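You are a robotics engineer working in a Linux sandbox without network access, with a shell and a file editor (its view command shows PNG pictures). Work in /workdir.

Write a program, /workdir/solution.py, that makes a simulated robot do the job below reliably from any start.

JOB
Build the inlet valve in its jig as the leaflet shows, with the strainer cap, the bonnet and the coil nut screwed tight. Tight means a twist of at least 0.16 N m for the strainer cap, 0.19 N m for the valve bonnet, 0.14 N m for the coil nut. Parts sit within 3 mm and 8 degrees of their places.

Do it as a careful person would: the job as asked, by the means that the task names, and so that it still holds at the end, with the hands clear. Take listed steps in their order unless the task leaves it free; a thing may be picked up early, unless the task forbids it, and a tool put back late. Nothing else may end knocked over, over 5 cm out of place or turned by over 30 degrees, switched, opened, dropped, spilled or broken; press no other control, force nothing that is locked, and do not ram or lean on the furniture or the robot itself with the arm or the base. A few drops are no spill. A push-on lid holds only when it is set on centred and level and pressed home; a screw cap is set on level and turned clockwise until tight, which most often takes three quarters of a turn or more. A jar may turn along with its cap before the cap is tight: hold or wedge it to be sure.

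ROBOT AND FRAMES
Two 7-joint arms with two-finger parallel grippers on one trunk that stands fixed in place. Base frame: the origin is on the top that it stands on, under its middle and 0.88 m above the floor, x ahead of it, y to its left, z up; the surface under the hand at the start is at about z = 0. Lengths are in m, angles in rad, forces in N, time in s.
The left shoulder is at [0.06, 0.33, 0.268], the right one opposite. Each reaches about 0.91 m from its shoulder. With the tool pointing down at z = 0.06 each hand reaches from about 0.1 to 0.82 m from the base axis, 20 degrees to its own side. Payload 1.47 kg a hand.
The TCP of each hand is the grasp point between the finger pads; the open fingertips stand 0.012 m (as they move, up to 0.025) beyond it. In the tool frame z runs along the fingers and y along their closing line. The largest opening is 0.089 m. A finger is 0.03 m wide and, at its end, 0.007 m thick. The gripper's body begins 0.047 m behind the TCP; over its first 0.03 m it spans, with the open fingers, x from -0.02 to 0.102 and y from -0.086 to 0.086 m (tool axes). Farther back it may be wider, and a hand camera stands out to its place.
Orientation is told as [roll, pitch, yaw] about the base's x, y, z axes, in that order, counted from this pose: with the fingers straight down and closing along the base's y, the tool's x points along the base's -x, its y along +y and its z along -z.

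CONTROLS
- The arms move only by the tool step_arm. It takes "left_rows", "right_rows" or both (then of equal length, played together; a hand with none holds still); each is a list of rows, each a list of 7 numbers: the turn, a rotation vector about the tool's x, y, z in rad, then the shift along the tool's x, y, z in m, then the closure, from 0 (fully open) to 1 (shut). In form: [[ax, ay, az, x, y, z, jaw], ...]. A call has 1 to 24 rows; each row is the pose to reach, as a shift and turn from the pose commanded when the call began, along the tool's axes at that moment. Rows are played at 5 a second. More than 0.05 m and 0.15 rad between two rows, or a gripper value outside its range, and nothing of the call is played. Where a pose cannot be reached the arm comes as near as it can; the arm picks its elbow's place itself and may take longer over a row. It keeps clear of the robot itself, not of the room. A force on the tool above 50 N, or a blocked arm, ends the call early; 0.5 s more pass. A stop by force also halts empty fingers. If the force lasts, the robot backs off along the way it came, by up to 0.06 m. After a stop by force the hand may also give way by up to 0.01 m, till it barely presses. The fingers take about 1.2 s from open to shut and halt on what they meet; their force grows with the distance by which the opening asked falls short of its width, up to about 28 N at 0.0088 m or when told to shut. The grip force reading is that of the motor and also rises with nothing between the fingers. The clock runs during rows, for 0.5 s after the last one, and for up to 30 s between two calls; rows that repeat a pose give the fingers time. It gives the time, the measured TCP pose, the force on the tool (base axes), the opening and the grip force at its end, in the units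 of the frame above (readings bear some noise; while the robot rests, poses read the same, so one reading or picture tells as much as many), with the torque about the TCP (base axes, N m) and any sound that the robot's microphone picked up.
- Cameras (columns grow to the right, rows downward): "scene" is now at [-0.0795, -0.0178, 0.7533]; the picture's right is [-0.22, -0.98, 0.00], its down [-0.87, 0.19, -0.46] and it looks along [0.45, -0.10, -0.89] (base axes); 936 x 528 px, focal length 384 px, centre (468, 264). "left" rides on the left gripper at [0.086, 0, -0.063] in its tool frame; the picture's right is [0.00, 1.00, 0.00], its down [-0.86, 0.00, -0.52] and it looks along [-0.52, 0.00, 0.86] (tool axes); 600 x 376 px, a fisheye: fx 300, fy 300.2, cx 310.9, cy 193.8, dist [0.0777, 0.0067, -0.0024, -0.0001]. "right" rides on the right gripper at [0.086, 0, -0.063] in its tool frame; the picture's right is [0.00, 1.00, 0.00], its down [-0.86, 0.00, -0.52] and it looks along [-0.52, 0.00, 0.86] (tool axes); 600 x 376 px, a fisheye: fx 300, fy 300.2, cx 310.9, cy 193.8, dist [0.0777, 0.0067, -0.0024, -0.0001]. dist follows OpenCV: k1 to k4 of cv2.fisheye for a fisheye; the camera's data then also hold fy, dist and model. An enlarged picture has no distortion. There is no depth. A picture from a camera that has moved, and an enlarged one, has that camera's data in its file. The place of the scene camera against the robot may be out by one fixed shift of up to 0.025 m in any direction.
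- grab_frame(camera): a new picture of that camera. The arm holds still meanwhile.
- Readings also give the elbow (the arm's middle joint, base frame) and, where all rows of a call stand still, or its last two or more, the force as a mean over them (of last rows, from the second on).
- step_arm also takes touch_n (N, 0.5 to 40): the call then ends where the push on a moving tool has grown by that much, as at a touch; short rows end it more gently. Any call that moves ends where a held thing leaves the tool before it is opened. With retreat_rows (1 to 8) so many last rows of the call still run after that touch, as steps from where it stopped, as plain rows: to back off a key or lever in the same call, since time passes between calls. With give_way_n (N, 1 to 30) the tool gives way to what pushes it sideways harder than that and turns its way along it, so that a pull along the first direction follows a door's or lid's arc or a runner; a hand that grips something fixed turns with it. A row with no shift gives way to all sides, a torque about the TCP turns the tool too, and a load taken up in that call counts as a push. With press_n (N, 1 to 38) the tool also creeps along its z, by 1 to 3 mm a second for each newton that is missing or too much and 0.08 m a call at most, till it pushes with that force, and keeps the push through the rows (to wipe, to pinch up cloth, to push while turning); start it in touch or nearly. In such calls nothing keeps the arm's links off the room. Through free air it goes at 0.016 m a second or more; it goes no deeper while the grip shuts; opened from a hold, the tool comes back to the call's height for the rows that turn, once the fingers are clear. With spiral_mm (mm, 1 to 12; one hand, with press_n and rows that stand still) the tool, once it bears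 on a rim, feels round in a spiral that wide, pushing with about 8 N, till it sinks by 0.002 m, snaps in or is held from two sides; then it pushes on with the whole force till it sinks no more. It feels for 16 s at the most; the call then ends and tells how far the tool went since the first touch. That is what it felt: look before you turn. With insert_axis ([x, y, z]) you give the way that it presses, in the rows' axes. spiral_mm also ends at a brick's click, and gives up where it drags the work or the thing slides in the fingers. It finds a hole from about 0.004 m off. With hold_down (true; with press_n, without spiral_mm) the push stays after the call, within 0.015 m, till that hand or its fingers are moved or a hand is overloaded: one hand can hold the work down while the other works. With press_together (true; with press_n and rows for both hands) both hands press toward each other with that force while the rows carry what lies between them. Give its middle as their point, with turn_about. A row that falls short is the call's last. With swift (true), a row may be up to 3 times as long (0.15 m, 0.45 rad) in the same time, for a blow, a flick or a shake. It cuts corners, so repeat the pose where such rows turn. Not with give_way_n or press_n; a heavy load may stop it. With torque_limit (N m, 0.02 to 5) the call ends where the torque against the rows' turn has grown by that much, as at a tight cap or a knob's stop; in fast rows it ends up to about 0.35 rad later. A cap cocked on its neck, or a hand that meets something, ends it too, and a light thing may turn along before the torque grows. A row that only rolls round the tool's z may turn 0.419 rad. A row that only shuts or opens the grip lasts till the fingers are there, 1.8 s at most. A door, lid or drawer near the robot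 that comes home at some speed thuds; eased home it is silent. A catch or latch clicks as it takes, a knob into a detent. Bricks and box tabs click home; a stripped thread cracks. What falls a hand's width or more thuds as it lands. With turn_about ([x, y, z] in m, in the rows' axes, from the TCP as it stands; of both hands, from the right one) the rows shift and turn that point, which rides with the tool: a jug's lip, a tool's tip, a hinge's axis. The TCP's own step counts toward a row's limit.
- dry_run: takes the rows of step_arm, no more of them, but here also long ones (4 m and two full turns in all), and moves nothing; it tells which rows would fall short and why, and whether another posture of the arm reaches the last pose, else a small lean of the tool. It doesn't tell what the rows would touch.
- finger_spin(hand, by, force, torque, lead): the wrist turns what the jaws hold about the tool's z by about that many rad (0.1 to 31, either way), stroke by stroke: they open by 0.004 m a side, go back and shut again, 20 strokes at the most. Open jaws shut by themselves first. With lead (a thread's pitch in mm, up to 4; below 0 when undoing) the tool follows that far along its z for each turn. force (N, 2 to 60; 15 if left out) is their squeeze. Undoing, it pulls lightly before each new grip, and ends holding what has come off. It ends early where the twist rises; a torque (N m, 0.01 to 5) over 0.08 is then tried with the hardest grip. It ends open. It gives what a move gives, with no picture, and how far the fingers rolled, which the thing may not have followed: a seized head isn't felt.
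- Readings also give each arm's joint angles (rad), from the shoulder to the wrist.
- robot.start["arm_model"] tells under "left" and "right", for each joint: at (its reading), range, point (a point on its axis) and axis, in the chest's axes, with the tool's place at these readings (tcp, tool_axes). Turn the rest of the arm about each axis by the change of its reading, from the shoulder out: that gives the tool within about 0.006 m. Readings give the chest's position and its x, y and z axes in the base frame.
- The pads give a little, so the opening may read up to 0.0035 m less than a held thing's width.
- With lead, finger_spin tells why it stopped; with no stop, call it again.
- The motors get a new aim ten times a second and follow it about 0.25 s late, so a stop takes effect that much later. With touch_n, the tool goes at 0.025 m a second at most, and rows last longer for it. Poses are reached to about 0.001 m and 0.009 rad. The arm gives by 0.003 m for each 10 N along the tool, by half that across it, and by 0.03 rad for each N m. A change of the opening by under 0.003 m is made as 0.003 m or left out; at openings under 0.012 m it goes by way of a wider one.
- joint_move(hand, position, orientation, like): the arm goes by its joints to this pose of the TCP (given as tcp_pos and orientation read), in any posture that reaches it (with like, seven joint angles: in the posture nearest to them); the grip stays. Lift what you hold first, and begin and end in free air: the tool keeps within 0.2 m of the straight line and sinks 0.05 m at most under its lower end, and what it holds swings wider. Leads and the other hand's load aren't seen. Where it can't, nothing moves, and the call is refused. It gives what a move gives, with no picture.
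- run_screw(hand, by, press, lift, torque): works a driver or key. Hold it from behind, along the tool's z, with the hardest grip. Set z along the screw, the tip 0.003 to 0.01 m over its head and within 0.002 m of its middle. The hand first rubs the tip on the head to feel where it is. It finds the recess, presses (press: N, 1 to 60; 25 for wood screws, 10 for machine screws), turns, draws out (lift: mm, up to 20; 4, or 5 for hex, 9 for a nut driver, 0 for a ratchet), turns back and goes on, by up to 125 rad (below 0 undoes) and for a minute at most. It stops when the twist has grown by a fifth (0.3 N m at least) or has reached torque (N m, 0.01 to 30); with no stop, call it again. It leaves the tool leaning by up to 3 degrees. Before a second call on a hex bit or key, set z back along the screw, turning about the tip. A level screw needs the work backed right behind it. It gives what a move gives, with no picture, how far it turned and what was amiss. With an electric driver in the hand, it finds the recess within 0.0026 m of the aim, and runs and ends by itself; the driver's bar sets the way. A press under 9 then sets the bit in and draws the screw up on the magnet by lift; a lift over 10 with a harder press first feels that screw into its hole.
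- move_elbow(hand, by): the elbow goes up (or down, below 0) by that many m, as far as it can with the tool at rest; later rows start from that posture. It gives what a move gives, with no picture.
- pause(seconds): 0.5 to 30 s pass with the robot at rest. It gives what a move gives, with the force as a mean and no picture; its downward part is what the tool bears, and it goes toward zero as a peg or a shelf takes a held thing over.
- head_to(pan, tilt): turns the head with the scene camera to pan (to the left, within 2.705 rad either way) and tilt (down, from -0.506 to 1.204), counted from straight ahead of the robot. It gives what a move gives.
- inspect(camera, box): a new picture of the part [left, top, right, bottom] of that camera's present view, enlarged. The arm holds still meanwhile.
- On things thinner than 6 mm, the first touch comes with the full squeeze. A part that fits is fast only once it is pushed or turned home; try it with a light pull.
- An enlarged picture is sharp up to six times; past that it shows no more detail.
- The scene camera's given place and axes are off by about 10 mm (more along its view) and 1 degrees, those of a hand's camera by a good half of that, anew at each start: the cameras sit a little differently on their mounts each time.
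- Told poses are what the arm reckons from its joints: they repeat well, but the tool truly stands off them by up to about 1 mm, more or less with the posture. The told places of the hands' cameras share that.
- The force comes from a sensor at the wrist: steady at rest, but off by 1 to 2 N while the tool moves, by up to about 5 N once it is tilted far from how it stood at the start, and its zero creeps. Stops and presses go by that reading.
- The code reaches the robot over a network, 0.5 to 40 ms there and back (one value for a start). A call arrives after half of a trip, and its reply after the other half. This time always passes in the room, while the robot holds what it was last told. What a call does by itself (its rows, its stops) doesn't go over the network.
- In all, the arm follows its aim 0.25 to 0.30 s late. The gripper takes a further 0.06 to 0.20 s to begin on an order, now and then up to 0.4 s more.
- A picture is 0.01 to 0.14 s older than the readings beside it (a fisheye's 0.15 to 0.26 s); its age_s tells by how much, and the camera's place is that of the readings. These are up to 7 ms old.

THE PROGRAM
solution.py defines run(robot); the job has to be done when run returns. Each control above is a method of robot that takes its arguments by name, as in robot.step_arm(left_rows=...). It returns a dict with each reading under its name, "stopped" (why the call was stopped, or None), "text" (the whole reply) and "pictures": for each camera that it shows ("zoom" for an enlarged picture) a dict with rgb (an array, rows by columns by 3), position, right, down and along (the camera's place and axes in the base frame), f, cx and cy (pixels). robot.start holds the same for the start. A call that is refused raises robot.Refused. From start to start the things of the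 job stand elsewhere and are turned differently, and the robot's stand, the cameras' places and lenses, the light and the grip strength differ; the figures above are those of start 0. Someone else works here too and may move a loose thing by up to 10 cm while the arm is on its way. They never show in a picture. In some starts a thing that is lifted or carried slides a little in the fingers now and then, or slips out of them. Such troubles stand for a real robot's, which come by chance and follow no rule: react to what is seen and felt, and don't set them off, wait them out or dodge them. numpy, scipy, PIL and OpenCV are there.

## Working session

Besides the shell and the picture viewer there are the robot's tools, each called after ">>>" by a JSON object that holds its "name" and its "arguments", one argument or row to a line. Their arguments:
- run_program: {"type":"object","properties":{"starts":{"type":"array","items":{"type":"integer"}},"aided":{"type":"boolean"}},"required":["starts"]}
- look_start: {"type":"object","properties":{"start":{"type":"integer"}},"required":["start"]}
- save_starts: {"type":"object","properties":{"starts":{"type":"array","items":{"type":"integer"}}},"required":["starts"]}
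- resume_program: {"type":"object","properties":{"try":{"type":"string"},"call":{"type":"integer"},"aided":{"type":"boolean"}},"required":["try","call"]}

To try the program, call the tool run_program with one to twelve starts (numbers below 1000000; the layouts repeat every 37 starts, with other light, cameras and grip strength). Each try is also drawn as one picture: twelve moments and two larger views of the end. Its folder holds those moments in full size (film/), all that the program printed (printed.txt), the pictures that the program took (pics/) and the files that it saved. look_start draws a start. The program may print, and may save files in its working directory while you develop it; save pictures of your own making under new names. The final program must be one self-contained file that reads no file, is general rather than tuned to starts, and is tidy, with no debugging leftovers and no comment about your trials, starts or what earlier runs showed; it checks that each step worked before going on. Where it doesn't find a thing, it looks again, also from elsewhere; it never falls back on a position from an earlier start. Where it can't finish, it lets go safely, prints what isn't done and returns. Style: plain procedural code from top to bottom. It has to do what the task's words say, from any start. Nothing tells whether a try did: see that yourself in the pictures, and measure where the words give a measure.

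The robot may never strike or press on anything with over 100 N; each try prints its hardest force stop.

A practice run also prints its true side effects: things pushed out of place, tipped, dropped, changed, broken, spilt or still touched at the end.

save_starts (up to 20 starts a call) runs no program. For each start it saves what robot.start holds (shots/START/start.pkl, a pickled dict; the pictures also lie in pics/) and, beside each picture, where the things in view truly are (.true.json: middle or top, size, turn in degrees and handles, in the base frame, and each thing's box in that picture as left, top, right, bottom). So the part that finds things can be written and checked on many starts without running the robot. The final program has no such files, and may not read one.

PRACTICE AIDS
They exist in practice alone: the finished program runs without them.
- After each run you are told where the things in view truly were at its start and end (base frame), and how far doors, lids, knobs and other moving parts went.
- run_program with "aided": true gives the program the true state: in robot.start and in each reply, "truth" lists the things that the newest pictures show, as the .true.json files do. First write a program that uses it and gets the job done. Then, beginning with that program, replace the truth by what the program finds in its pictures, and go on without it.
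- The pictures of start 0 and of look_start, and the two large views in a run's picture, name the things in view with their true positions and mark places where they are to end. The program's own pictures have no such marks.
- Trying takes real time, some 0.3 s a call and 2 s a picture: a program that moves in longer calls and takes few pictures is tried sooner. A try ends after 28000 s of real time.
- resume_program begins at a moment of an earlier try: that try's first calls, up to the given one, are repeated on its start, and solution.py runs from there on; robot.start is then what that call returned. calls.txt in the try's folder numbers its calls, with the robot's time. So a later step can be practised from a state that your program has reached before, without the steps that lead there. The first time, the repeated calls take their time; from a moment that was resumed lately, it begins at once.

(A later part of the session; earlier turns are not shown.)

View /workdir/pics/a.png

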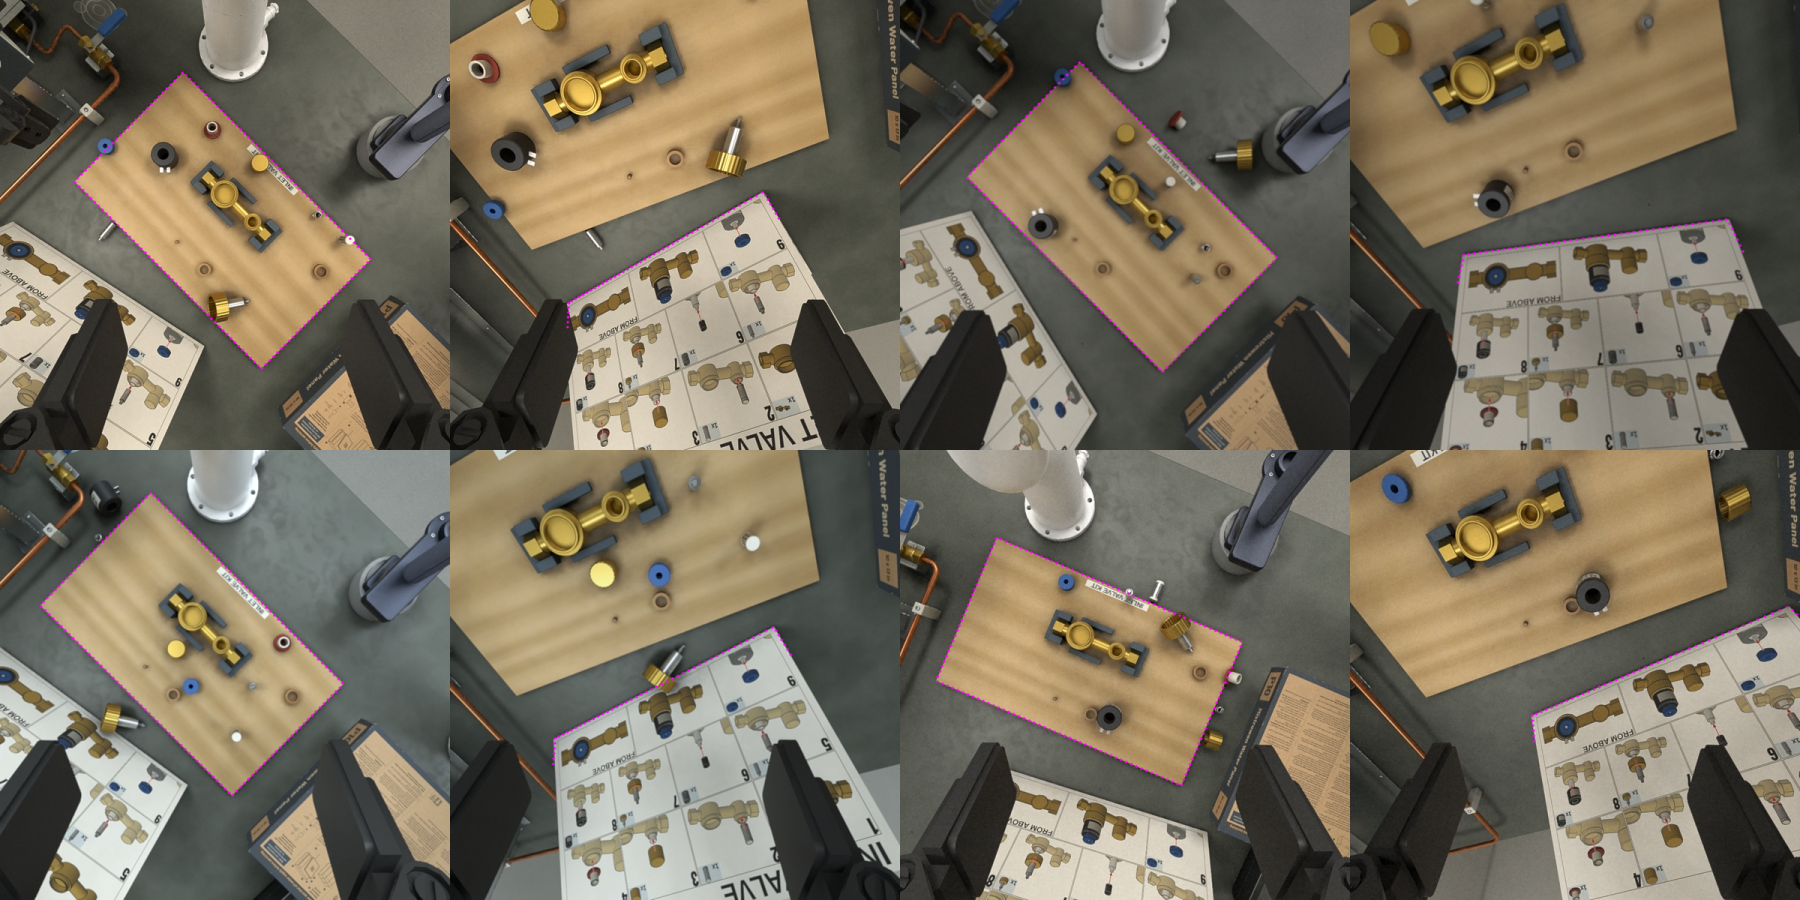

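```bash
cd /workdir; ls; wc -l src/*.py
```

```text
build.py
cal1.py
cal_cache.pkl
dev.py
exp
mont.py
mount33.npy
pics
prof.py
prof2.py
prof3.py
runs
shots
show.py
solution.py
src
start0
t1.py
tl.py
tri.py
vis0.py
   94 src/10_head.py
  144 src/20_parts.py
  148 src/30_room.py
  214 src/40_arm.py
  118 src/50_sight.py
   73 src/52_fit.py
   51 src/55_bench.py
  842 total
```

```bash
cd /workdir; cat src/10_head.py src/20_parts.py src/30_room.py
```

```text
"""Builds the inlet valve in its jig, part by part, in the order of the leaflet.

All parts are bodies of revolution. They are found and measured by fitting their outlines to
pictures of the hand cameras, stood upright on the kit board where they lie or lean, taken from
above and put into their seats by feel. Poses are 4 x 4 matrices, lengths are in metres.
"""
from types import SimpleNamespace

import cv2
import numpy as np
from scipy.optimize import least_squares
from scipy.spatial.transform import Rotation

MM = 0.001
DEG = np.pi / 180
UP = np.array([0.0, 0.0, 1.0])
HANDS = ("right", "left")

cell = SimpleNamespace()  # what is known of the robot and the bench; filled in by run()


class Trouble(Exception):
    """A step didn't work; the text says what was seen or felt."""


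# ---------------------------------------------------------------- frames

def turn(vector):
    """Rotation matrices of rotation vectors."""
    vector = np.asarray(vector, float)
    return Rotation.from_rotvec(vector.reshape(-1, 3)).as_matrix().reshape(vector.shape + (3,))


def turn_vector(axes):
    """Rotation vectors of rotation matrices."""
    return Rotation.from_matrix(axes.reshape(-1, 3, 3)).as_rotvec().reshape(axes.shape[:-1])


def frame(place=(0, 0, 0), axes=np.eye(3)):
    """Poses from places and axes."""
    place = np.asarray(place, float)
    pose = np.zeros(np.broadcast_shapes(place.shape[:-1], axes.shape[:-2]) + (4, 4))
    pose[..., :3, :3], pose[..., :3, 3], pose[..., 3, 3] = axes, place, 1
    return pose


def spin(angle):
    """Poses turned about z."""
    return frame(axes=turn(np.multiply.outer(angle, UP)))


def nudge(step):
    """The pose of a shift (first three numbers) and a rotation vector (last three)."""
    return frame(step[..., :3], turn(step[..., 3:6]))


def inverse(pose):
    return np.linalg.inv(pose)


def carry(pose, points):
    """Points (n x 3) as they lie once their frame is at each of the poses."""
    return points @ np.swapaxes(pose[..., :3, :3], -1, -2) + pose[..., None, :3, 3]


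def raised(pose, height):
    return frame(height * UP) @ pose


def length(vector):
    return np.linalg.norm(vector, axis=-1)


def unit(vector):
    return vector / (length(vector)[..., None] + 1e-12)


def along(place, axis):
    """The pose at a place whose z runs along an axis, by the least turn from upright."""
    axis = unit(np.asarray(axis, float))
    hinge = unit(np.cross(UP, axis) + [1e-9, 0, 0])
    return frame(place, turn(hinge * np.arccos(np.clip(axis[..., 2:], -1, 1))))


def tilt(pose):
    """The angle between a pose's z and the vertical."""
    return np.arccos(np.clip(pose[..., 2, 2], -1, 1))


def between(start, end, shares):
    """Poses on the straight way from one pose to another."""
    step = inverse(start) @ end
    return start @ nudge(np.multiply.outer(shares, np.r_[step[:3, 3], turn_vector(step[:3, :3])]))



# ---------------------------------------------------------------- parts

# Colour of each finish and its spread, as logarithms of red/green, blue/green and brightness
# against the wood of the kit board.
FINISHES = {
    "brass": ((0.05, -0.50, -0.10), (0.16, 0.26, 1.00)),
    "steel": ((-0.12, 0.25, -0.10), (0.12, 0.25, 1.00)),
    "white": ((-0.17, 0.30, 0.30), (0.10, 0.14, 0.45)),
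    "black": ((-0.17, 0.40, -0.90), (0.12, 0.25, 0.50)),
    "red": ((0.45, 0.30, -0.70), (0.20, 0.20, 0.70)),
    "blue": ((-0.55, 0.80, -0.30), (0.20, 0.25, 0.70)),
}


def polar(radius, angle, height):
    return np.stack(np.broadcast_arrays(radius * np.cos(angle), radius * np.sin(angle), height), -1)


def revolved(section, grips=(), rests=(), tabs=(), ribs=(), spacing=2.0):
    """A body of revolution as sample points about its middle, from measures in mm above its foot.

    section: the corners of its half cross-section, anticlockwise: radius, height and, where it
    changes, the finish from there on. grips: radius and heights of the stretches that may be
    gripped. rests: tilts in degrees at which it rests other than upright. tabs: straight edges that
    stand out from it. ribs: radius and height of further circular edges.
    """
    corners = np.array([corner[:2] for corner in section], float)
    half = corners[:, 1].max() / 2
    corners[:, 1] -= half
    edges, flanks, skin = [], [], []
    for radius, height in np.r_[corners, np.reshape(ribs, (-1, 2)) - [0, half]]:
        angles = np.linspace(0, 2 * np.pi, int(2 * np.pi * radius / spacing), endpoint=False)
        edges += zip(polar(radius, angles, height), polar(1, angles + np.pi / 2, 0))
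    for start, end in np.reshape(tabs, (-1, 2, 3)) - half * UP:
        edges += [(start + share * (end - start), unit(end - start)) for share in np.linspace(0.1, 0.9, 6)]
    for corner, start, end in zip(section, corners, np.roll(corners, -1, 0)):
        if len(corner) > 2:
            finish = list(FINISHES).index(corner[2])
        size, normal = length(end - start), unit(end - start)[::-1] * [1, -1]
        count = round(size / spacing) if abs(normal[0]) > 0.2 and start[0] + end[0] else 0
        flanks += [(*(start + (end - start) * (step + 0.5) / count), *normal) for step in range(count)]
        count = int(np.pi * (start[0] + end[0]) * size / (2 * spacing) ** 2)
        skin += [(*(start + (end - start) * (step + 0.5) / count), *normal, 2.4 * step, finish)
                 for step in range(count)]
    inside = np.zeros((1600, 600), np.uint8)
    cv2.fillPoly(inside, [np.int32(corners * 10 + [0, 800])], 1)
    return SimpleNamespace(
        corners=corners * MM, half=half * MM, radius=corners[:, 0].max() * MM, spacing=spacing * MM,
        inside=cv2.erode(inside, np.ones((5, 5))), edges=np.array(edges) * [[MM], [1]],
        flanks=np.array(flanks) * [MM, MM, 1, 1], skin=np.array(skin) * [MM, MM, 1, 1, 1, 1],
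        grips=(np.reshape(grips, (-1, 3)) - [0, half, half]) * MM, rests=np.array(rests) * DEG, keyed=len(tabs) > 0)


def sheet(*corners, patches=()):
    """A flat thing as points on the straight edges between its corners, and on patches of a finish."""
    edges = [(np.add(start, share * np.subtract(end, start)), unit(np.subtract(end, start)))
             for start, end in zip(corners, corners[1:])
             for share in np.arange(0.005, 1, 0.01 / length(np.subtract(end, start)))]
    skin = [(np.hypot(x, y), z, 0, 1, np.arctan2(y, x), list(FINISHES).index(finish)) for x, y, z, finish in patches]
    return SimpleNamespace(edges=np.array(edges), flanks=np.zeros((0, 4)), skin=np.reshape(skin, (-1, 6)),
                           radius=0, half=0, spacing=1, inside=np.zeros((1, 1)))


BOARD = sheet((0.14, 0.24, 0), (-0.14, 0.24, 0), (-0.14, -0.24, 0), (0.14, -0.24, 0), (0.14, 0.24, 0))
LEAFLET = sheet((0.02, 0.21, 0.055), (0, 0.21, 0), (0, -0.21, 0), (0.02, -0.21, 0.055),
                patches=[(x, y, z, finish) for y in np.linspace(-0.2, 0.2, 21)
                         for x, z, finish in ((0.003, 0.008, "white"), (-0.012, 0, "black"))])

TERMINAL_EDGES = [edge for side in (-1, 1) for edge in (
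    ((21, 3 * side, 25), (29, 3 * side, 25)), ((29, 3 * side, 25), (29, 9 * side, 25)),
    ((19, 9 * side, 25), (29, 9 * side, 25)))]

PARTS = {
    "mesh strainer": revolved(
        [(0, 0, "white"), (6.65, 0), (7.6, 1), (7.6, 4), (7.1, 4, "steel"), (7.1, 32, "white"), (7.6, 32),
         (7.6, 35), (6.65, 36), (0, 36)],
        grips=[(7.6, 0, 36)], rests=[90], spacing=1.5),
    "strainer cap": revolved(
        [(11.8, 0, "brass"), (15.8, 0), (15.8, 22.7), (14.4, 24), (0, 24), (0, 21), (11.8, 21)],
        grips=[(16, 0, 24)], rests=[90, 180]),
    "valve diaphragm": revolved(
        [(0, 0, "red"), (15, 0), (16, 1), (16, 3.6), (15.6, 4), (9.2, 4, "white"), (9.2, 19.6), (8.8, 20),
         (7.8, 20), (6.8, 19), (6.8, 4, "red"), (0, 4)],
        grips=[(9.2, 4, 20), (16, 0, 4)], rests=[113, 180]),
    "valve plunger": revolved(
        [(0, 0, "steel"), (5.5, 0), (6.5, 1), (6.5, 33.5), (6, 34), (3.5, 34), (3.5, 41), (2.5, 42), (0, 42)],
        grips=[(6.5, 0, 34), (3.5, 34, 42)], rests=[90], spacing=1.2),
    "plunger spring": revolved(
        [(4.6, 0, "steel"), (5.9, 0), (5.9, 16), (4.6, 16)],
        grips=[(6, 0, 16)], rests=[90], ribs=[(5.9, height) for height in (3, 6, 10, 13)], spacing=1.2),
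    "valve bonnet": revolved(
        [(21, 0, "brass"), (24.7, 0), (24.7, 21.1), (24, 22), (9, 22, "steel"), (9, 56.8), (8, 57.8), (4, 57.8),
         (4, 69), (3, 71), (0, 71), (0, 55, "black"), (7, 55), (7, 20, "brass"), (9, 18), (20.3, 18), (20.3, 0.7)],
        grips=[(25, 0, 22), (9, 22, 58), (4, 58, 71)], rests=[113], spacing=2.5),
    "solenoid coil": revolved(
        [(10, 0, "black"), (19.6, 0), (21, 1.4), (21, 34.6), (19.6, 36), (10, 36), (9.6, 35.5), (9.6, 0.5)],
        grips=[(21, 0, 36)], rests=[90, 180], tabs=TERMINAL_EDGES, spacing=2.5),
    "coil nut": revolved(
        [(4.3, 0, "blue"), (8, 0), (8, 4), (13.8, 4), (13.8, 13.2), (13.1, 14), (4.3, 14)],
        grips=[(14, 4, 14), (8, 0, 4)], rests=[90, 180], spacing=1.5),
    "large port": revolved(
        [(0, 23, "brass"), (0, 0), (24, 0), (24, 27.4), (23.4, 28), (20, 28), (20, 34.4), (19.4, 35), (17.7, 35),
         (16.8, 33.8), (16.8, 23)],
        grips=[(24, 0, 28), (20, 28, 35)]),
    "small port": revolved(
        [(0, 10, "brass"), (0, 0), (15, 0), (15, 27.4), (14.4, 28), (11.2, 28), (11.2, 34.4), (10.6, 35),
         (9.2, 35), (8.4, 34), (8.4, 10)],
        grips=[(15, 0, 28), (11.2, 28, 35)], spacing=1.5),
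}


def unhidden(part, points, eyes):
    """Which points of a part aren't hidden by the part itself; all in its own axes."""
    reach = np.arange(0.8 * MM, 2 * max(part.radius, part.half), 0.7 * part.spacing, dtype=np.float32)
    x, y, z = np.moveaxis(np.float32(points)[..., None] + np.float32(unit(eyes - points))[..., None] * reach, -2, 0)
    rows, columns = np.int32(z * 1e4 + 800), np.int32(np.hypot(x, y) * 1e4)
    return ~part.inside[rows.clip(0, 1599), columns.clip(0, 599)].any(-1)


def outline(part, poses, eye):
    """Points on the edges of a part as seen from a place: points, directions and which are in sight."""
    eyes = carry(inverse(poses), eye[None])
    radius, height, out, up = np.tile(part.flanks, (2, 1)).T
    cosine = (radius - (eyes[..., 2] - height) * up / out) / (length(eyes[..., :2]) + 1e-9)
    angle = np.arctan2(eyes[..., 1], eyes[..., 0])
    angle = angle + np.arccos(cosine.clip(-1, 1)) * np.repeat([1, -1], len(part.flanks))
    fixed = np.broadcast_to(part.edges, poses.shape[:-2] + part.edges.shape)
    points = np.concatenate([polar(radius, angle, height), fixed[..., 0, :]], -2)
    ways = np.concatenate([polar(-up, angle, out), fixed[..., 1, :]], -2)
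    seen = unhidden(part, points, eyes)
    seen[..., :len(radius)] &= np.abs(cosine) < 1
    axes = np.swapaxes(poses[..., :3, :3], -1, -2)
    return points @ axes + poses[..., None, :3, 3], ways @ axes, seen


def surface(part, poses, eye):
    """Points on the faces of a part, and how squarely each is seen from a place."""
    eyes = carry(inverse(poses), eye[None])
    radius, height, out, up, angle, _ = part.skin.T
    points = polar(radius, angle, height)
    facing = (polar(out, angle, up) * unit(eyes - points)).sum(-1).clip(0)
    return carry(poses, points), facing * unhidden(part, points, eyes)

# ---------------------------------------------------------------- solids and clearance

BOARD_HALF = np.array([0.14, 0.24])
BOARD_TOP = 0.012

# Fixed things, as spans of x, y and z from the middle of the kit board.
FIXTURES = [
    (-0.140, 0.140, -0.240, 0.240, -0.050, 0.012),  # kit board
    (-1.000, 1.000, -1.500, 1.500, -0.050, 0.000),  # bench
    (-0.067, -0.003, -0.086, 0.088, 0.000, 0.031),  # jig
    (-0.050, -0.020, -0.077, 0.079, 0.000, 0.039),  # pipe of the valve body
    (-0.112, 0.160, 0.283, 0.640, 0.050, 0.110),  # carton
    (-0.112, 0.300, 0.390, 0.640, 0.000, 0.060),  # frame under the carton
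    (0.021, 0.082, -0.450, -0.285, 0.193, 0.530),  # control box
    (0.002, 0.030, -0.430, -0.303, 0.222, 0.385),  # its knobs
    (0.030, 0.100, -0.395, -0.325, 0.000, 0.200),  # its post
    (-0.062, 0.450, -0.312, -0.290, 0.030, 0.056),  # water pipe
    (0.015, 0.045, -0.315, -0.285, 0.000, 0.062),  # its clamp
    (-0.075, -0.025, -0.480, -0.300, 0.000, 0.072),  # water valve
    (-0.135, -0.050, -0.367, -0.343, 0.055, 0.076),  # its lever
    (-0.045, 0.450, -0.900, -0.465, 0.000, 0.700),  # humidifier
    (-0.092, -0.040, -0.535, -0.500, 0.190, 0.370),  # its handle
]

HOLDERS = [(-0.060, 0.190, 0.012, 0.022), (0.081, 0.041, 0.012, 0.022), (0.082, -0.029, 0.004, 0.022)]


def block(pose, half, rounded=False):
    """A box, or a cylinder along z, as one row: inverse pose, half sizes, kind."""
    return np.r_[inverse(pose)[:3].ravel(), half, rounded]


def span_block(pose, span):
    low, high = np.array(span[::2]), np.array(span[1::2])
    return block(pose @ frame((low + high) / 2), (high - low) / 2)


def rod(start, end, radius):
    start, end = np.asarray(start, float), np.asarray(end, float)
    return block(along((start + end) / 2, end - start), [radius, radius, length(end - start) / 2], True)


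def gaps(balls, solids):
    """The least distance from each set of balls (... x n x 4) to each solid."""
    solids = np.asarray(solids, np.float32)
    to_solid = solids[:, :12].reshape(-1, 4)
    points = balls[..., :3].astype(np.float32)
    local = np.abs(points @ to_solid[:, :3].T + to_solid[:, 3])
    x, y, z = local[..., 0::3], local[..., 1::3], local[..., 2::3] - solids[:, 14]
    rounded = solids[:, 15] > 0
    x, y = np.where(rounded, np.hypot(x, y), x) - solids[:, 12], np.where(rounded, -1, y - solids[:, 13])
    outside = np.sqrt(np.maximum(x, 0) ** 2 + np.maximum(y, 0) ** 2 + np.maximum(z, 0) ** 2)
    inside = np.minimum(np.maximum(np.maximum(x, y), z), 0)
    return (outside + inside - balls[..., 3:]).min(-2)


def carry_balls(pose, balls):
    points = carry(pose, balls[:, :3])
    return np.concatenate([points, np.broadcast_to(balls[:, 3:], points.shape[:-1] + (1,))], -1)


def fingertip(opening):
    """How far the fingertips stand beyond the TCP."""
    return np.sqrt(0.055 ** 2 - (opening / 2 - 0.0089) ** 2) - 0.0296


def finger_balls(opening):
    """Points on the two fingers, in tool axes."""
    layers = [(0, 0), (0, 7), (6, 0), (6, 7), (11, 0), (11, 14), (20, 0), (20, 14), (30, 0), (30, 14),
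              (41, 0), (41, 16)]
    return np.array([(x * MM, side * (opening / 2 + out * MM), fingertip(opening) - back * MM, 0)
                     for side in (-1, 1) for back, out in layers
                     for x in np.linspace(-15, 15, 7 if back == 0 else 3)])


def hand_balls(opening):
    """Balls that cover the hand behind its fingers, with room to spare, in tool axes."""
    y, z = opening / 2 / MM, fingertip(opening) / MM
    knuckles = [(x, side * (y + out), z - back, 13) for side in (-1, 1) for x in (-6, 6)
                for out, back in ((10, 46), (23, 59), (37, 72), (24, 90))]
    body = [(x, y, -58, 15) for x in (-14, 0, 14) for y in (-40, -20, 0, 20, 40)]
    body += [(0, y, z, 36) for y in (-24, 0, 24) for z in (-90, -122)]
    body += [(-45, y, z, 17) for y in (-7, 7) for z in (-95, -112)]
    camera = [(92, 0, -72, 26), (70, 0, -95, 16), (50, 0, -112, 16)]
    wrist = [(0, 0, -160, 54), (0, 0, -190, 48), (0, 0, -225, 48), (0, 0, -255, 50)]
    return np.array(knuckles + body + camera + wrist) * MM


def link_balls(points, axes):
    """Balls that cover the wrist joint, forearm and elbow, from the joints' points and axes."""
    wrist, elbow, across = points[..., 5, :], points[..., 3, :], axes[..., 5, :]
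    centres = [wrist - 0.03 * across, wrist + 0.03 * across]
    centres += [wrist + share * (elbow - wrist) for share in (0.2, 0.4, 0.6, 0.8, 1.0)]
    radii = np.array([0.055, 0.055, 0.07, 0.07, 0.075, 0.08, 0.09])[:, None]
    centres = np.stack(centres, -2)
    return np.concatenate([centres, np.broadcast_to(radii, centres.shape[:-1] + (1,))], -1)


def part_solids(name, pose):
    solids = [block(pose @ frame((low + high) / 2 * UP), [radius, radius, (high - low) / 2], True)
              for radius, low, high in PARTS[name].grips]
    return solids + [span_block(pose, np.array([19, 29, -9, 9, 6, 8]) * MM)] * PARTS[name].keyed


def part_balls(name):
    """Points on the edges and faces of a part."""
    part = PARTS[name]
    points = np.r_[part.edges[::5, 0], polar(part.skin[::4, 0], part.skin[::4, 4], part.skin[::4, 1])]
    return np.c_[points, np.zeros(len(points))]


def column_solids(hand):
    """The column that an arm stands on, and its shoulder."""
    shoulder = np.add(cell.robot.start["arm_model"][hand]["point"][0], cell.robot.start["chest position"])
    return [rod(shoulder * [1, 1, 0], shoulder, 0.062), rod(shoulder - 0.07 * UP, shoulder + 0.06 * UP, 0.10)]


def robot_solids(hand):
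    """The mast and the other arm."""
    other = other_hand(hand)
    pose, points, _ = chain(other, joints(other))
    return column_solids(other) + [
        rod((0, 0, 0), (0, 0, 0.8), 0.05), rod(points[0], points[2], 0.09), rod(points[2], points[5], 0.09),
        rod(points[5], points[6], 0.07), span_block(pose, (-0.06, 0.11, -0.09, 0.09, -0.3, 0.025))]


def room_solids():
    """The fixed things around the board, and the leaflet; for what isn't found yet, the space it may be in."""
    if cell.board is None:
        return [span_block(frame(), (0.1, 1.0, -1.0, 0.7, 0, 0.24))]
    solids = [span_block(cell.board, span) for span in FIXTURES]
    solids += [rod(*carry(cell.board, np.array([[x, y, 0], [x, y, top]])), radius)
               for x, y, radius, top in HOLDERS]
    if cell.leaflet is None:
        return solids + [span_block(cell.board, (0.15, 0.6, -0.4, 0.4, 0, 0.27))]
    lean = frame(axes=turn([0, 20 * DEG, 0]))
    return solids + [span_block(cell.leaflet @ lean, (0, 0.05, -0.22, 0.22, 0, 0.29))]


def obstacles(hand, skip=()):
    """All that a hand has to keep clear of, less the named parts."""
    solids = room_solids() + robot_solids(hand)
    for name, pose in cell.poses.items():
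        if name not in skip:
            solids += part_solids(name, pose)
    return np.array(solids)
```

```bash
cd /workdir; cat src/40_arm.py src/50_sight.py
```

```text
# ---------------------------------------------------------------- arms

TOOL_DOWN = np.diag([-1.0, 1.0, -1.0])
WIDEST = 0.0888
COMPASS = np.arange(16) * 22.5 * DEG
PARKING = {"left": (0.33, 0.36, 0.40), "right": (0.40, -0.27, 0.57)}


def other_hand(hand):
    return HANDS[1 - HANDS.index(hand)]


def order(control, **arguments):
    """Calls a control of the robot and keeps its readings."""
    reply = getattr(cell.robot, control)(**arguments)
    if "left_tcp_pos" in reply:
        cell.reading = reply
    return reply


def tool(hand):
    """The measured pose of a hand."""
    axes = Rotation.from_euler("xyz", cell.reading[hand + "_orientation"]).as_matrix()
    return frame(cell.reading[hand + "_tcp_pos"], axes @ TOOL_DOWN)


def joints(hand):
    return np.array(cell.reading[hand + "_joint angles"])


def opening(hand):
    return cell.reading[hand + "_grip_width"]


def pointing_down(place, yaw, pitch=0.0):
    """Tool poses with the fingers down; pitch leans them towards the camera's side."""
    lean = turn(np.multiply.outer(pitch, [0, 1, 0]))
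    return frame(place, spin(yaw)[..., :3, :3] @ TOOL_DOWN @ lean)


def chain(hand, angles):
    """The tool pose and the joints' points and axes for sets of joint angles."""
    model = cell.robot.start["arm_model"][hand]
    pose = frame(np.broadcast_to(cell.robot.start["chest position"], angles.shape[:-1] + (3,)))
    axes, points = unit(np.array(model["axis"])), np.array(model["point"])
    turns = turn((angles - model["at"])[..., None] * axes)
    steps = frame(points - (turns @ points[..., None])[..., 0], turns)
    poses = []
    for joint in range(7):
        poses.append(pose)
        pose = pose @ steps[..., joint, :, :]
    poses = np.stack(poses, -3)
    return (pose @ frame(model["tcp"], np.array(model["tool_axes"]).T),
            (poses[..., :3, :3] @ points[..., None])[..., 0] + poses[..., :3, 3],
            (poses[..., :3, :3] @ axes[..., None])[..., 0])


def solve(hand, poses, angles):
    """Joint angles near the given ones that reach the poses, and which of them do."""
    low, high = np.array(cell.robot.start["arm_model"][hand]["range"]).T
    angles = np.array(np.broadcast_to(angles, poses.shape[:-2] + (7,)))
    swivel = angles[..., 2:3].copy()
    for _ in range(25):
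        pose, points, axes = chain(hand, angles)
        twist = turn_vector(poses[..., :3, :3] @ np.swapaxes(pose[..., :3, :3], -1, -2))
        error = np.concatenate([poses[..., :3, 3] - pose[..., :3, 3], 0.3 * twist,
                                0.01 * (swivel - angles[..., 2:3])], -1)
        slopes = np.concatenate([np.cross(axes, pose[..., None, :3, 3] - points), 0.3 * axes,
                                 np.broadcast_to(0.01 * np.eye(7)[:, 2:3], axes.shape[:-1] + (1,))], -1)
        normal = slopes @ np.swapaxes(slopes, -1, -2) + 2e-5 * np.eye(7)
        step = np.linalg.solve(normal, slopes @ error[..., None])[..., 0]
        largest = np.abs(step).max(-1, keepdims=True)
        angles = np.clip(angles + step / np.maximum(1, largest / 0.4), low + 0.08, high - 0.08)
        if largest.max() < 1e-3:
            break
    return angles, (length(error[..., :6]) < 1 * MM) & (angles[..., 3] > 0.65)


def postures(hand, poses):
    """Elbow-up joint angles for tool poses, and which of them reach."""
    model = cell.robot.start["arm_model"][hand]
    sense = np.sign(model["axis"][0][2])
    wrist = poses[..., :3, 3] - 0.25 * poses[..., :3, 2] - model["point"][0]
    heading = np.arctan2(wrist[..., 1], wrist[..., 0])
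    angles = np.zeros(heading.shape + (7,)) + [0, -0.2, 0, 2.2, 0, 1.0, 0]
    angles[..., 0] = sense * heading
    pose, _, axes = chain(hand, angles)
    level = along(UP, -poses[..., :3, 2])[..., :3, :3] @ pose[..., :3, 0:1]
    sine = (np.cross(level[..., 0], poses[..., :3, 0]) * poses[..., :3, 2]).sum(-1)
    roll = np.arctan2(sine, (level[..., 0] * poses[..., :3, 0]).sum(-1))
    angles[..., 6] = roll * np.sign((axes[..., 6, :] * pose[..., :3, 2]).sum(-1))
    return solve(hand, poses, angles)


def arm_gaps(hand, angles, solids, balls):
    """Distances to each solid from an arm whose hand is covered by the given balls."""
    pose, points, axes = chain(hand, angles)
    balls = carry_balls(pose, balls)
    return np.concatenate([gaps(np.concatenate([balls, link_balls(points, axes)], -2), solids),
                           gaps(balls, column_solids(hand))], -1)


def moving_balls(hand):
    """Balls that cover a hand as it is now, and what it holds, for moves through free air."""
    fingers = finger_balls(opening(hand))[::3] + [0, 0, 0, 6 * MM]
    balls = [fingers, hand_balls(opening(hand))]
    if cell.held and cell.held.hand == hand:
        balls.append(carry_balls(cell.held.pose, part_balls(cell.held.name)) + [0, 0, 0, 4 * MM])
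    return np.vstack(balls)


def route(hand, goal, solids):
    """Postures to pass on a clear way to a goal posture, or None."""
    start, balls = joints(hand), moving_balls(hand)
    low, high = np.array(cell.robot.start["arm_model"][hand]["range"]).T
    least = np.minimum(arm_gaps(hand, np.array([start, goal]), solids, balls).min(0), 15 * MM)
    least = np.minimum(least - 1 * MM, 0.7 * least)

    def clear(one, two):
        count = int((np.abs(two - one) * [1, 1, 1, 1, 0.7, 0.7, 0.3]).sum() / 0.04) + 2
        way = np.linspace(one, two, count)
        return all((arm_gaps(hand, part, solids, balls) > least).all()
                   for part in (way[count // 2::count], way[::5], way))

    if clear(start, goal):
        return [goal]
    chance = np.random.default_rng(0)
    ahead, behind = [[start]], [[goal]]
    for attempt in range(400):
        spread = (0.15 + attempt / 250) * np.array([0.6, 1, 0.5, 1, 0.5, 0.8, 1.5])
        via = start + chance.uniform() * (goal - start) + chance.normal(0, spread)
        via = np.clip(via, low + 0.1, high - 0.1)
        pose = chain(hand, via)[0]
        if pose[2, 2] > -0.2 or (arm_gaps(hand, via, solids, balls) < 20 * MM).any():
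            continue
        found = []
        for ways in (ahead, behind):
            nearest = sorted(ways[1:], key=lambda way: length(way[-1] - via))
            way = next((way for way in ways[:1] + nearest[:2] if clear(way[-1], via)), None)
            if way:
                ways.append(way + [via])
            found.append(way)
        if all(found):
            return found[0][1:] + [via] + found[1][::-1]
    return None


def travel(hand, pose, angles):
    """Moves an arm by its joints, round the obstacles, to a pose in a posture; tells whether it got there."""
    way = route(hand, angles, obstacles(hand))
    for via in way or []:
        start = joints(hand)
        count = int(np.abs(via - start)[:6].max() / 0.8) + 1
        for step in np.linspace(start, via, count + 1)[1:]:
            aim = pose if np.allclose(step, angles) else chain(hand, step)[0]
            try:
                reply = order("joint_move", hand=hand, position=aim[:3, 3].tolist(), like=step.tolist(),
                              orientation=Rotation.from_matrix(aim[:3, :3] @ TOOL_DOWN).as_euler("xyz").tolist())
            except cell.robot.Refused:
                return False
            cell.aim[hand] = aim
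            if reply["stopped"]:
                cell.aim[hand] = tool(hand)
                raise Trouble(reply["stopped"])
    return way is not None


def go_to_best(hand, poses, costs):
    """Takes a hand to the cheapest of the poses that it has room at; tells whether there was one."""
    angles, reached = postures(hand, poses)
    room = arm_gaps(hand, angles, obstacles(hand), moving_balls(hand)).min(-1)
    costs = costs + 0.03 * length(angles - joints(hand)) + 10 * (0.025 - room).clip(0)
    for best in [index for index in costs.argsort() if reached[index] and room[index] > 6 * MM][:4]:
        if travel(hand, poses[best], angles[best]):
            return True
    return False


def park(hand):
    """Takes a hand up and out of the other one's way."""
    poses = pointing_down(PARKING[hand], COMPASS, 0.3)
    if length(tool(hand)[:3, 3] - PARKING[hand]) > 0.01 and not go_to_best(hand, poses, 0):
        raise Trouble(f"the {hand} arm can't get out of the way")


def play(hand, poses, **options):
    """Plays poses as rows of one call; gives the reason if it was stopped."""
    steps = inverse(cell.aim[hand]) @ poses
    rows = np.c_[turn_vector(steps[:, :3, :3]), steps[:, :3, 3], np.full(len(steps), cell.closure[hand])]
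    reply = order("step_arm", **{hand + "_rows": rows.tolist()}, **options)
    cell.aim[hand] = poses[-1]
    if reply["stopped"] or "press_n" in options or length(tool(hand)[:3, 3] - poses[-1, :3, 3]) > 3 * MM:
        cell.aim[hand] = tool(hand)
    return reply["stopped"]


def glide(hand, goal, pace=0.025, **options):
    """Moves a hand straight to a pose by so many metres a row; gives the reason if it was stopped."""
    step = inverse(cell.aim[hand]) @ goal
    count = int(max(length(step[:3, 3]) / pace, length(turn_vector(step[:3, :3])) / 0.13)) + 1
    way = between(cell.aim[hand], goal, np.r_[np.arange(1, count + 1) / count, 1])
    for first in range(0, len(way), 24):
        stopped = play(hand, way[first:first + 24], **options)
        if stopped:
            return stopped
    return None


def set_fingers(hand, width):
    """Drives the fingers to an opening and waits for them."""
    cell.closure[hand] = float(np.clip(1 - width / 0.089, 0, 1))
    play(hand, np.array([cell.aim[hand]] * 3))



# ---------------------------------------------------------------- pictures

CAMERA = frame([0.086, 0, -0.063], turn([0, -0.5411, 0]) @ turn(90 * DEG * UP))  # in tool axes


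def fisheye_pixels(lens, points):
    """Pixels of points, given in the axes of a hand camera."""
    off_axis = length(points[..., :2]) + 1e-9
    angle = np.arctan2(off_axis, points[..., 2])
    bent = angle * np.polyval(np.r_[lens["dist"][::-1], 1], angle ** 2)
    return points[..., :2] * (bent / off_axis)[..., None] * [lens["f"], lens["fy"]] + [lens["cx"], lens["cy"]]


def photograph(hand, target, radius):
    """An enlarged picture of the ball around a place, from a hand at rest."""
    lens = cell.robot.start["pictures"][hand]
    local = carry(inverse(tool(hand) @ cell.mount[hand]), target[None])[0]
    half = np.clip(lens["f"] * radius / length(local), 40, 180)
    middle = fisheye_pixels(lens, local).clip(half, np.array(lens["rgb"].shape[1::-1]) - 1 - half)
    box = np.r_[middle - half, middle + half].round().astype(int).tolist()
    picture = order("inspect", camera=hand, box=box)["pictures"]["zoom"]
    return SimpleNamespace(hand=hand, tool=tool(hand), rgb=picture["rgb"], focal=picture["f"],
                           centre=np.array([picture["cx"], picture["cy"]]), range=length(local))


def look_at(hand, target, radius, distance, side=UP, seen_from=()):
    """A picture of a place from as near the given side as there is room, unlike the views already had."""
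    yaws, pitches = (grid.ravel() for grid in np.meshgrid(COMPASS, [-0.3, 0, 0.27, 0.54, 0.8]))
    poses = pointing_down((0, 0, 0), yaws, pitches)
    cameras = poses @ cell.mount[hand]
    sides = -cameras[:, :3, 2]
    poses = frame(target + distance * sides - cameras[:, :3, 3]) @ poses
    costs = length(sides - unit(side)) + 0.3 * (pitches > 0.6)
    for earlier in seen_from:
        costs = costs + 3 * (0.7 - length(sides - unit(earlier - target))).clip(0)
    line = np.pad(target + sides[:, None] * np.geomspace(0.008, distance, 25)[:, None], ((0, 0), (0, 0), (0, 1)))
    solids = obstacles(hand)
    beside = gaps(np.r_[target, 0][None], solids)
    hidden = ((beside.clip(max=0.01) - gaps(line, solids)) * (beside > 0)).max(-1).clip(0)
    if not go_to_best(hand, poses, costs + 100 * hidden):
        return None
    order("pause", seconds=0.5)
    return photograph(hand, target, radius)


def tones(rgb):
    """Logarithms of red/green, blue/green and brightness."""
    red, green, blue = np.moveaxis(np.log(np.float32(rgb) + 15), -1, 0)
    return np.stack([red - green, blue - green, green], -1)


def study(shot, pixel):
    """Maps of the edges and finishes in a picture, at so many metres a pixel."""
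    side = min(round(len(shot.rgb) * shot.range / shot.focal / pixel), len(shot.rgb))
    scale = side / len(shot.rgb)
    rgb = cv2.resize(np.float32(shot.rgb), (side, side), interpolation=cv2.INTER_AREA)
    levels = cv2.GaussianBlur(np.log(rgb + 25), (0, 0), 0.7)
    across, down = cv2.Sobel(levels, -1, 1, 0, scale=1 / 8), cv2.Sobel(levels, -1, 0, 1, scale=1 / 8)
    tensor = np.dstack([across ** 2 - down ** 2, 2 * across * down, across ** 2 + down ** 2])
    tensor = tensor.reshape(side, side, 3, 3).sum(-1)
    grain = max(6 * np.median(tensor[..., 2]), 0.03 ** 2)
    soft = cv2.GaussianBlur(tensor, (0, 0), 0.7)
    colour = tones(rgb) - cell.wood[shot.hand]
    maps = [soft[..., 0] / (soft[..., 2] + grain), soft[..., 1] / (soft[..., 2] + grain)]
    maps += [1 / (1 + ((((colour - mean) / spread) ** 2).sum(-1) / 4) ** 2) for mean, spread in FINISHES.values()]
    return SimpleNamespace(pose=shot.tool @ cell.mount[shot.hand], focal=shot.focal * scale, tensor=tensor,
                           centre=(shot.centre + 0.5) * scale - 0.5, grain=grain, maps=np.float32(maps))


def project(view, points):
    local = (points - view.pose[:3, 3]) @ view.pose[:3, :3]
    return view.centre + view.focal * local[..., :2] / local[..., 2:]


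def rays(view, pixels):
    """Directions from the camera through pixels."""
    local = np.concatenate([(pixels - view.centre) / view.focal, np.ones(pixels.shape[:-1] + (1,))], -1)
    return unit(local @ view.pose[:3, :3].T)


def in_frame(view, pixels):
    return ((pixels > 1) & (pixels < len(view.tensor) - 2)).all(-1)


def sample(image, pixels):
    flat = np.float32(pixels).reshape(-1, 2)
    padded = np.r_[flat, np.zeros((-len(flat) % 1024, 2), np.float32)].reshape(-1, 1024, 2)
    values = cv2.remap(image, padded, None, cv2.INTER_LINEAR).reshape(-1, *image.shape[2:])
    return values[:len(flat)].reshape(pixels.shape[:-1] + image.shape[2:])


def traced(view, points, ways):
    """Pixels of edge points, the normals there, and how far each piece of edge is foreshortened."""
    pixels = project(view, points)
    step = project(view, points + 0.1 * MM * ways) - pixels
    squarely = length(np.cross(ways, unit(points - view.pose[:3, 3])))
    return pixels, unit(step)[..., ::-1] * [-1, 1], squarely


def doubled(normals):
    """Cosine and sine of twice the normals' angle, which is how the edge maps tell directions."""
    return np.stack([normals[..., 0] ** 2 - normals[..., 1] ** 2, 2 * normals[..., 0] * normals[..., 1]], -1)


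def nearest_edges(view, pixels, normals, gate):
    """How far along its normal each point is from a likely edge of its direction, and how clear that is."""
    steps = np.arange(-np.ceil(gate) - 2, np.ceil(gate) + 2.1)
    tensor = sample(view.tensor, pixels[..., None, :] + steps[:, None] * normals[..., None, :])
    aligned = (tensor[..., :2] * doubled(normals)[..., None, :]).sum(-1)
    power = np.log((aligned + tensor[..., 2]).clip(1e-9))
    before, here, after = power[..., :-2], power[..., 1:-1], power[..., 2:]
    offsets = steps[1:-1] + (0.5 * (before - after) / np.minimum(before - 2 * here + after, -1e-6)).clip(-1, 1)
    clarity = (aligned / (tensor[..., 2] + view.grain))[..., 1:-1].clip(0) * ((here >= before) & (here > after))
    clarity = clarity * np.exp(-(offsets / gate) ** 2)
    best = clarity.argmax(-1)[..., None]
    return np.take_along_axis(offsets, best, -1)[..., 0], np.take_along_axis(clarity, best, -1)[..., 0]
```

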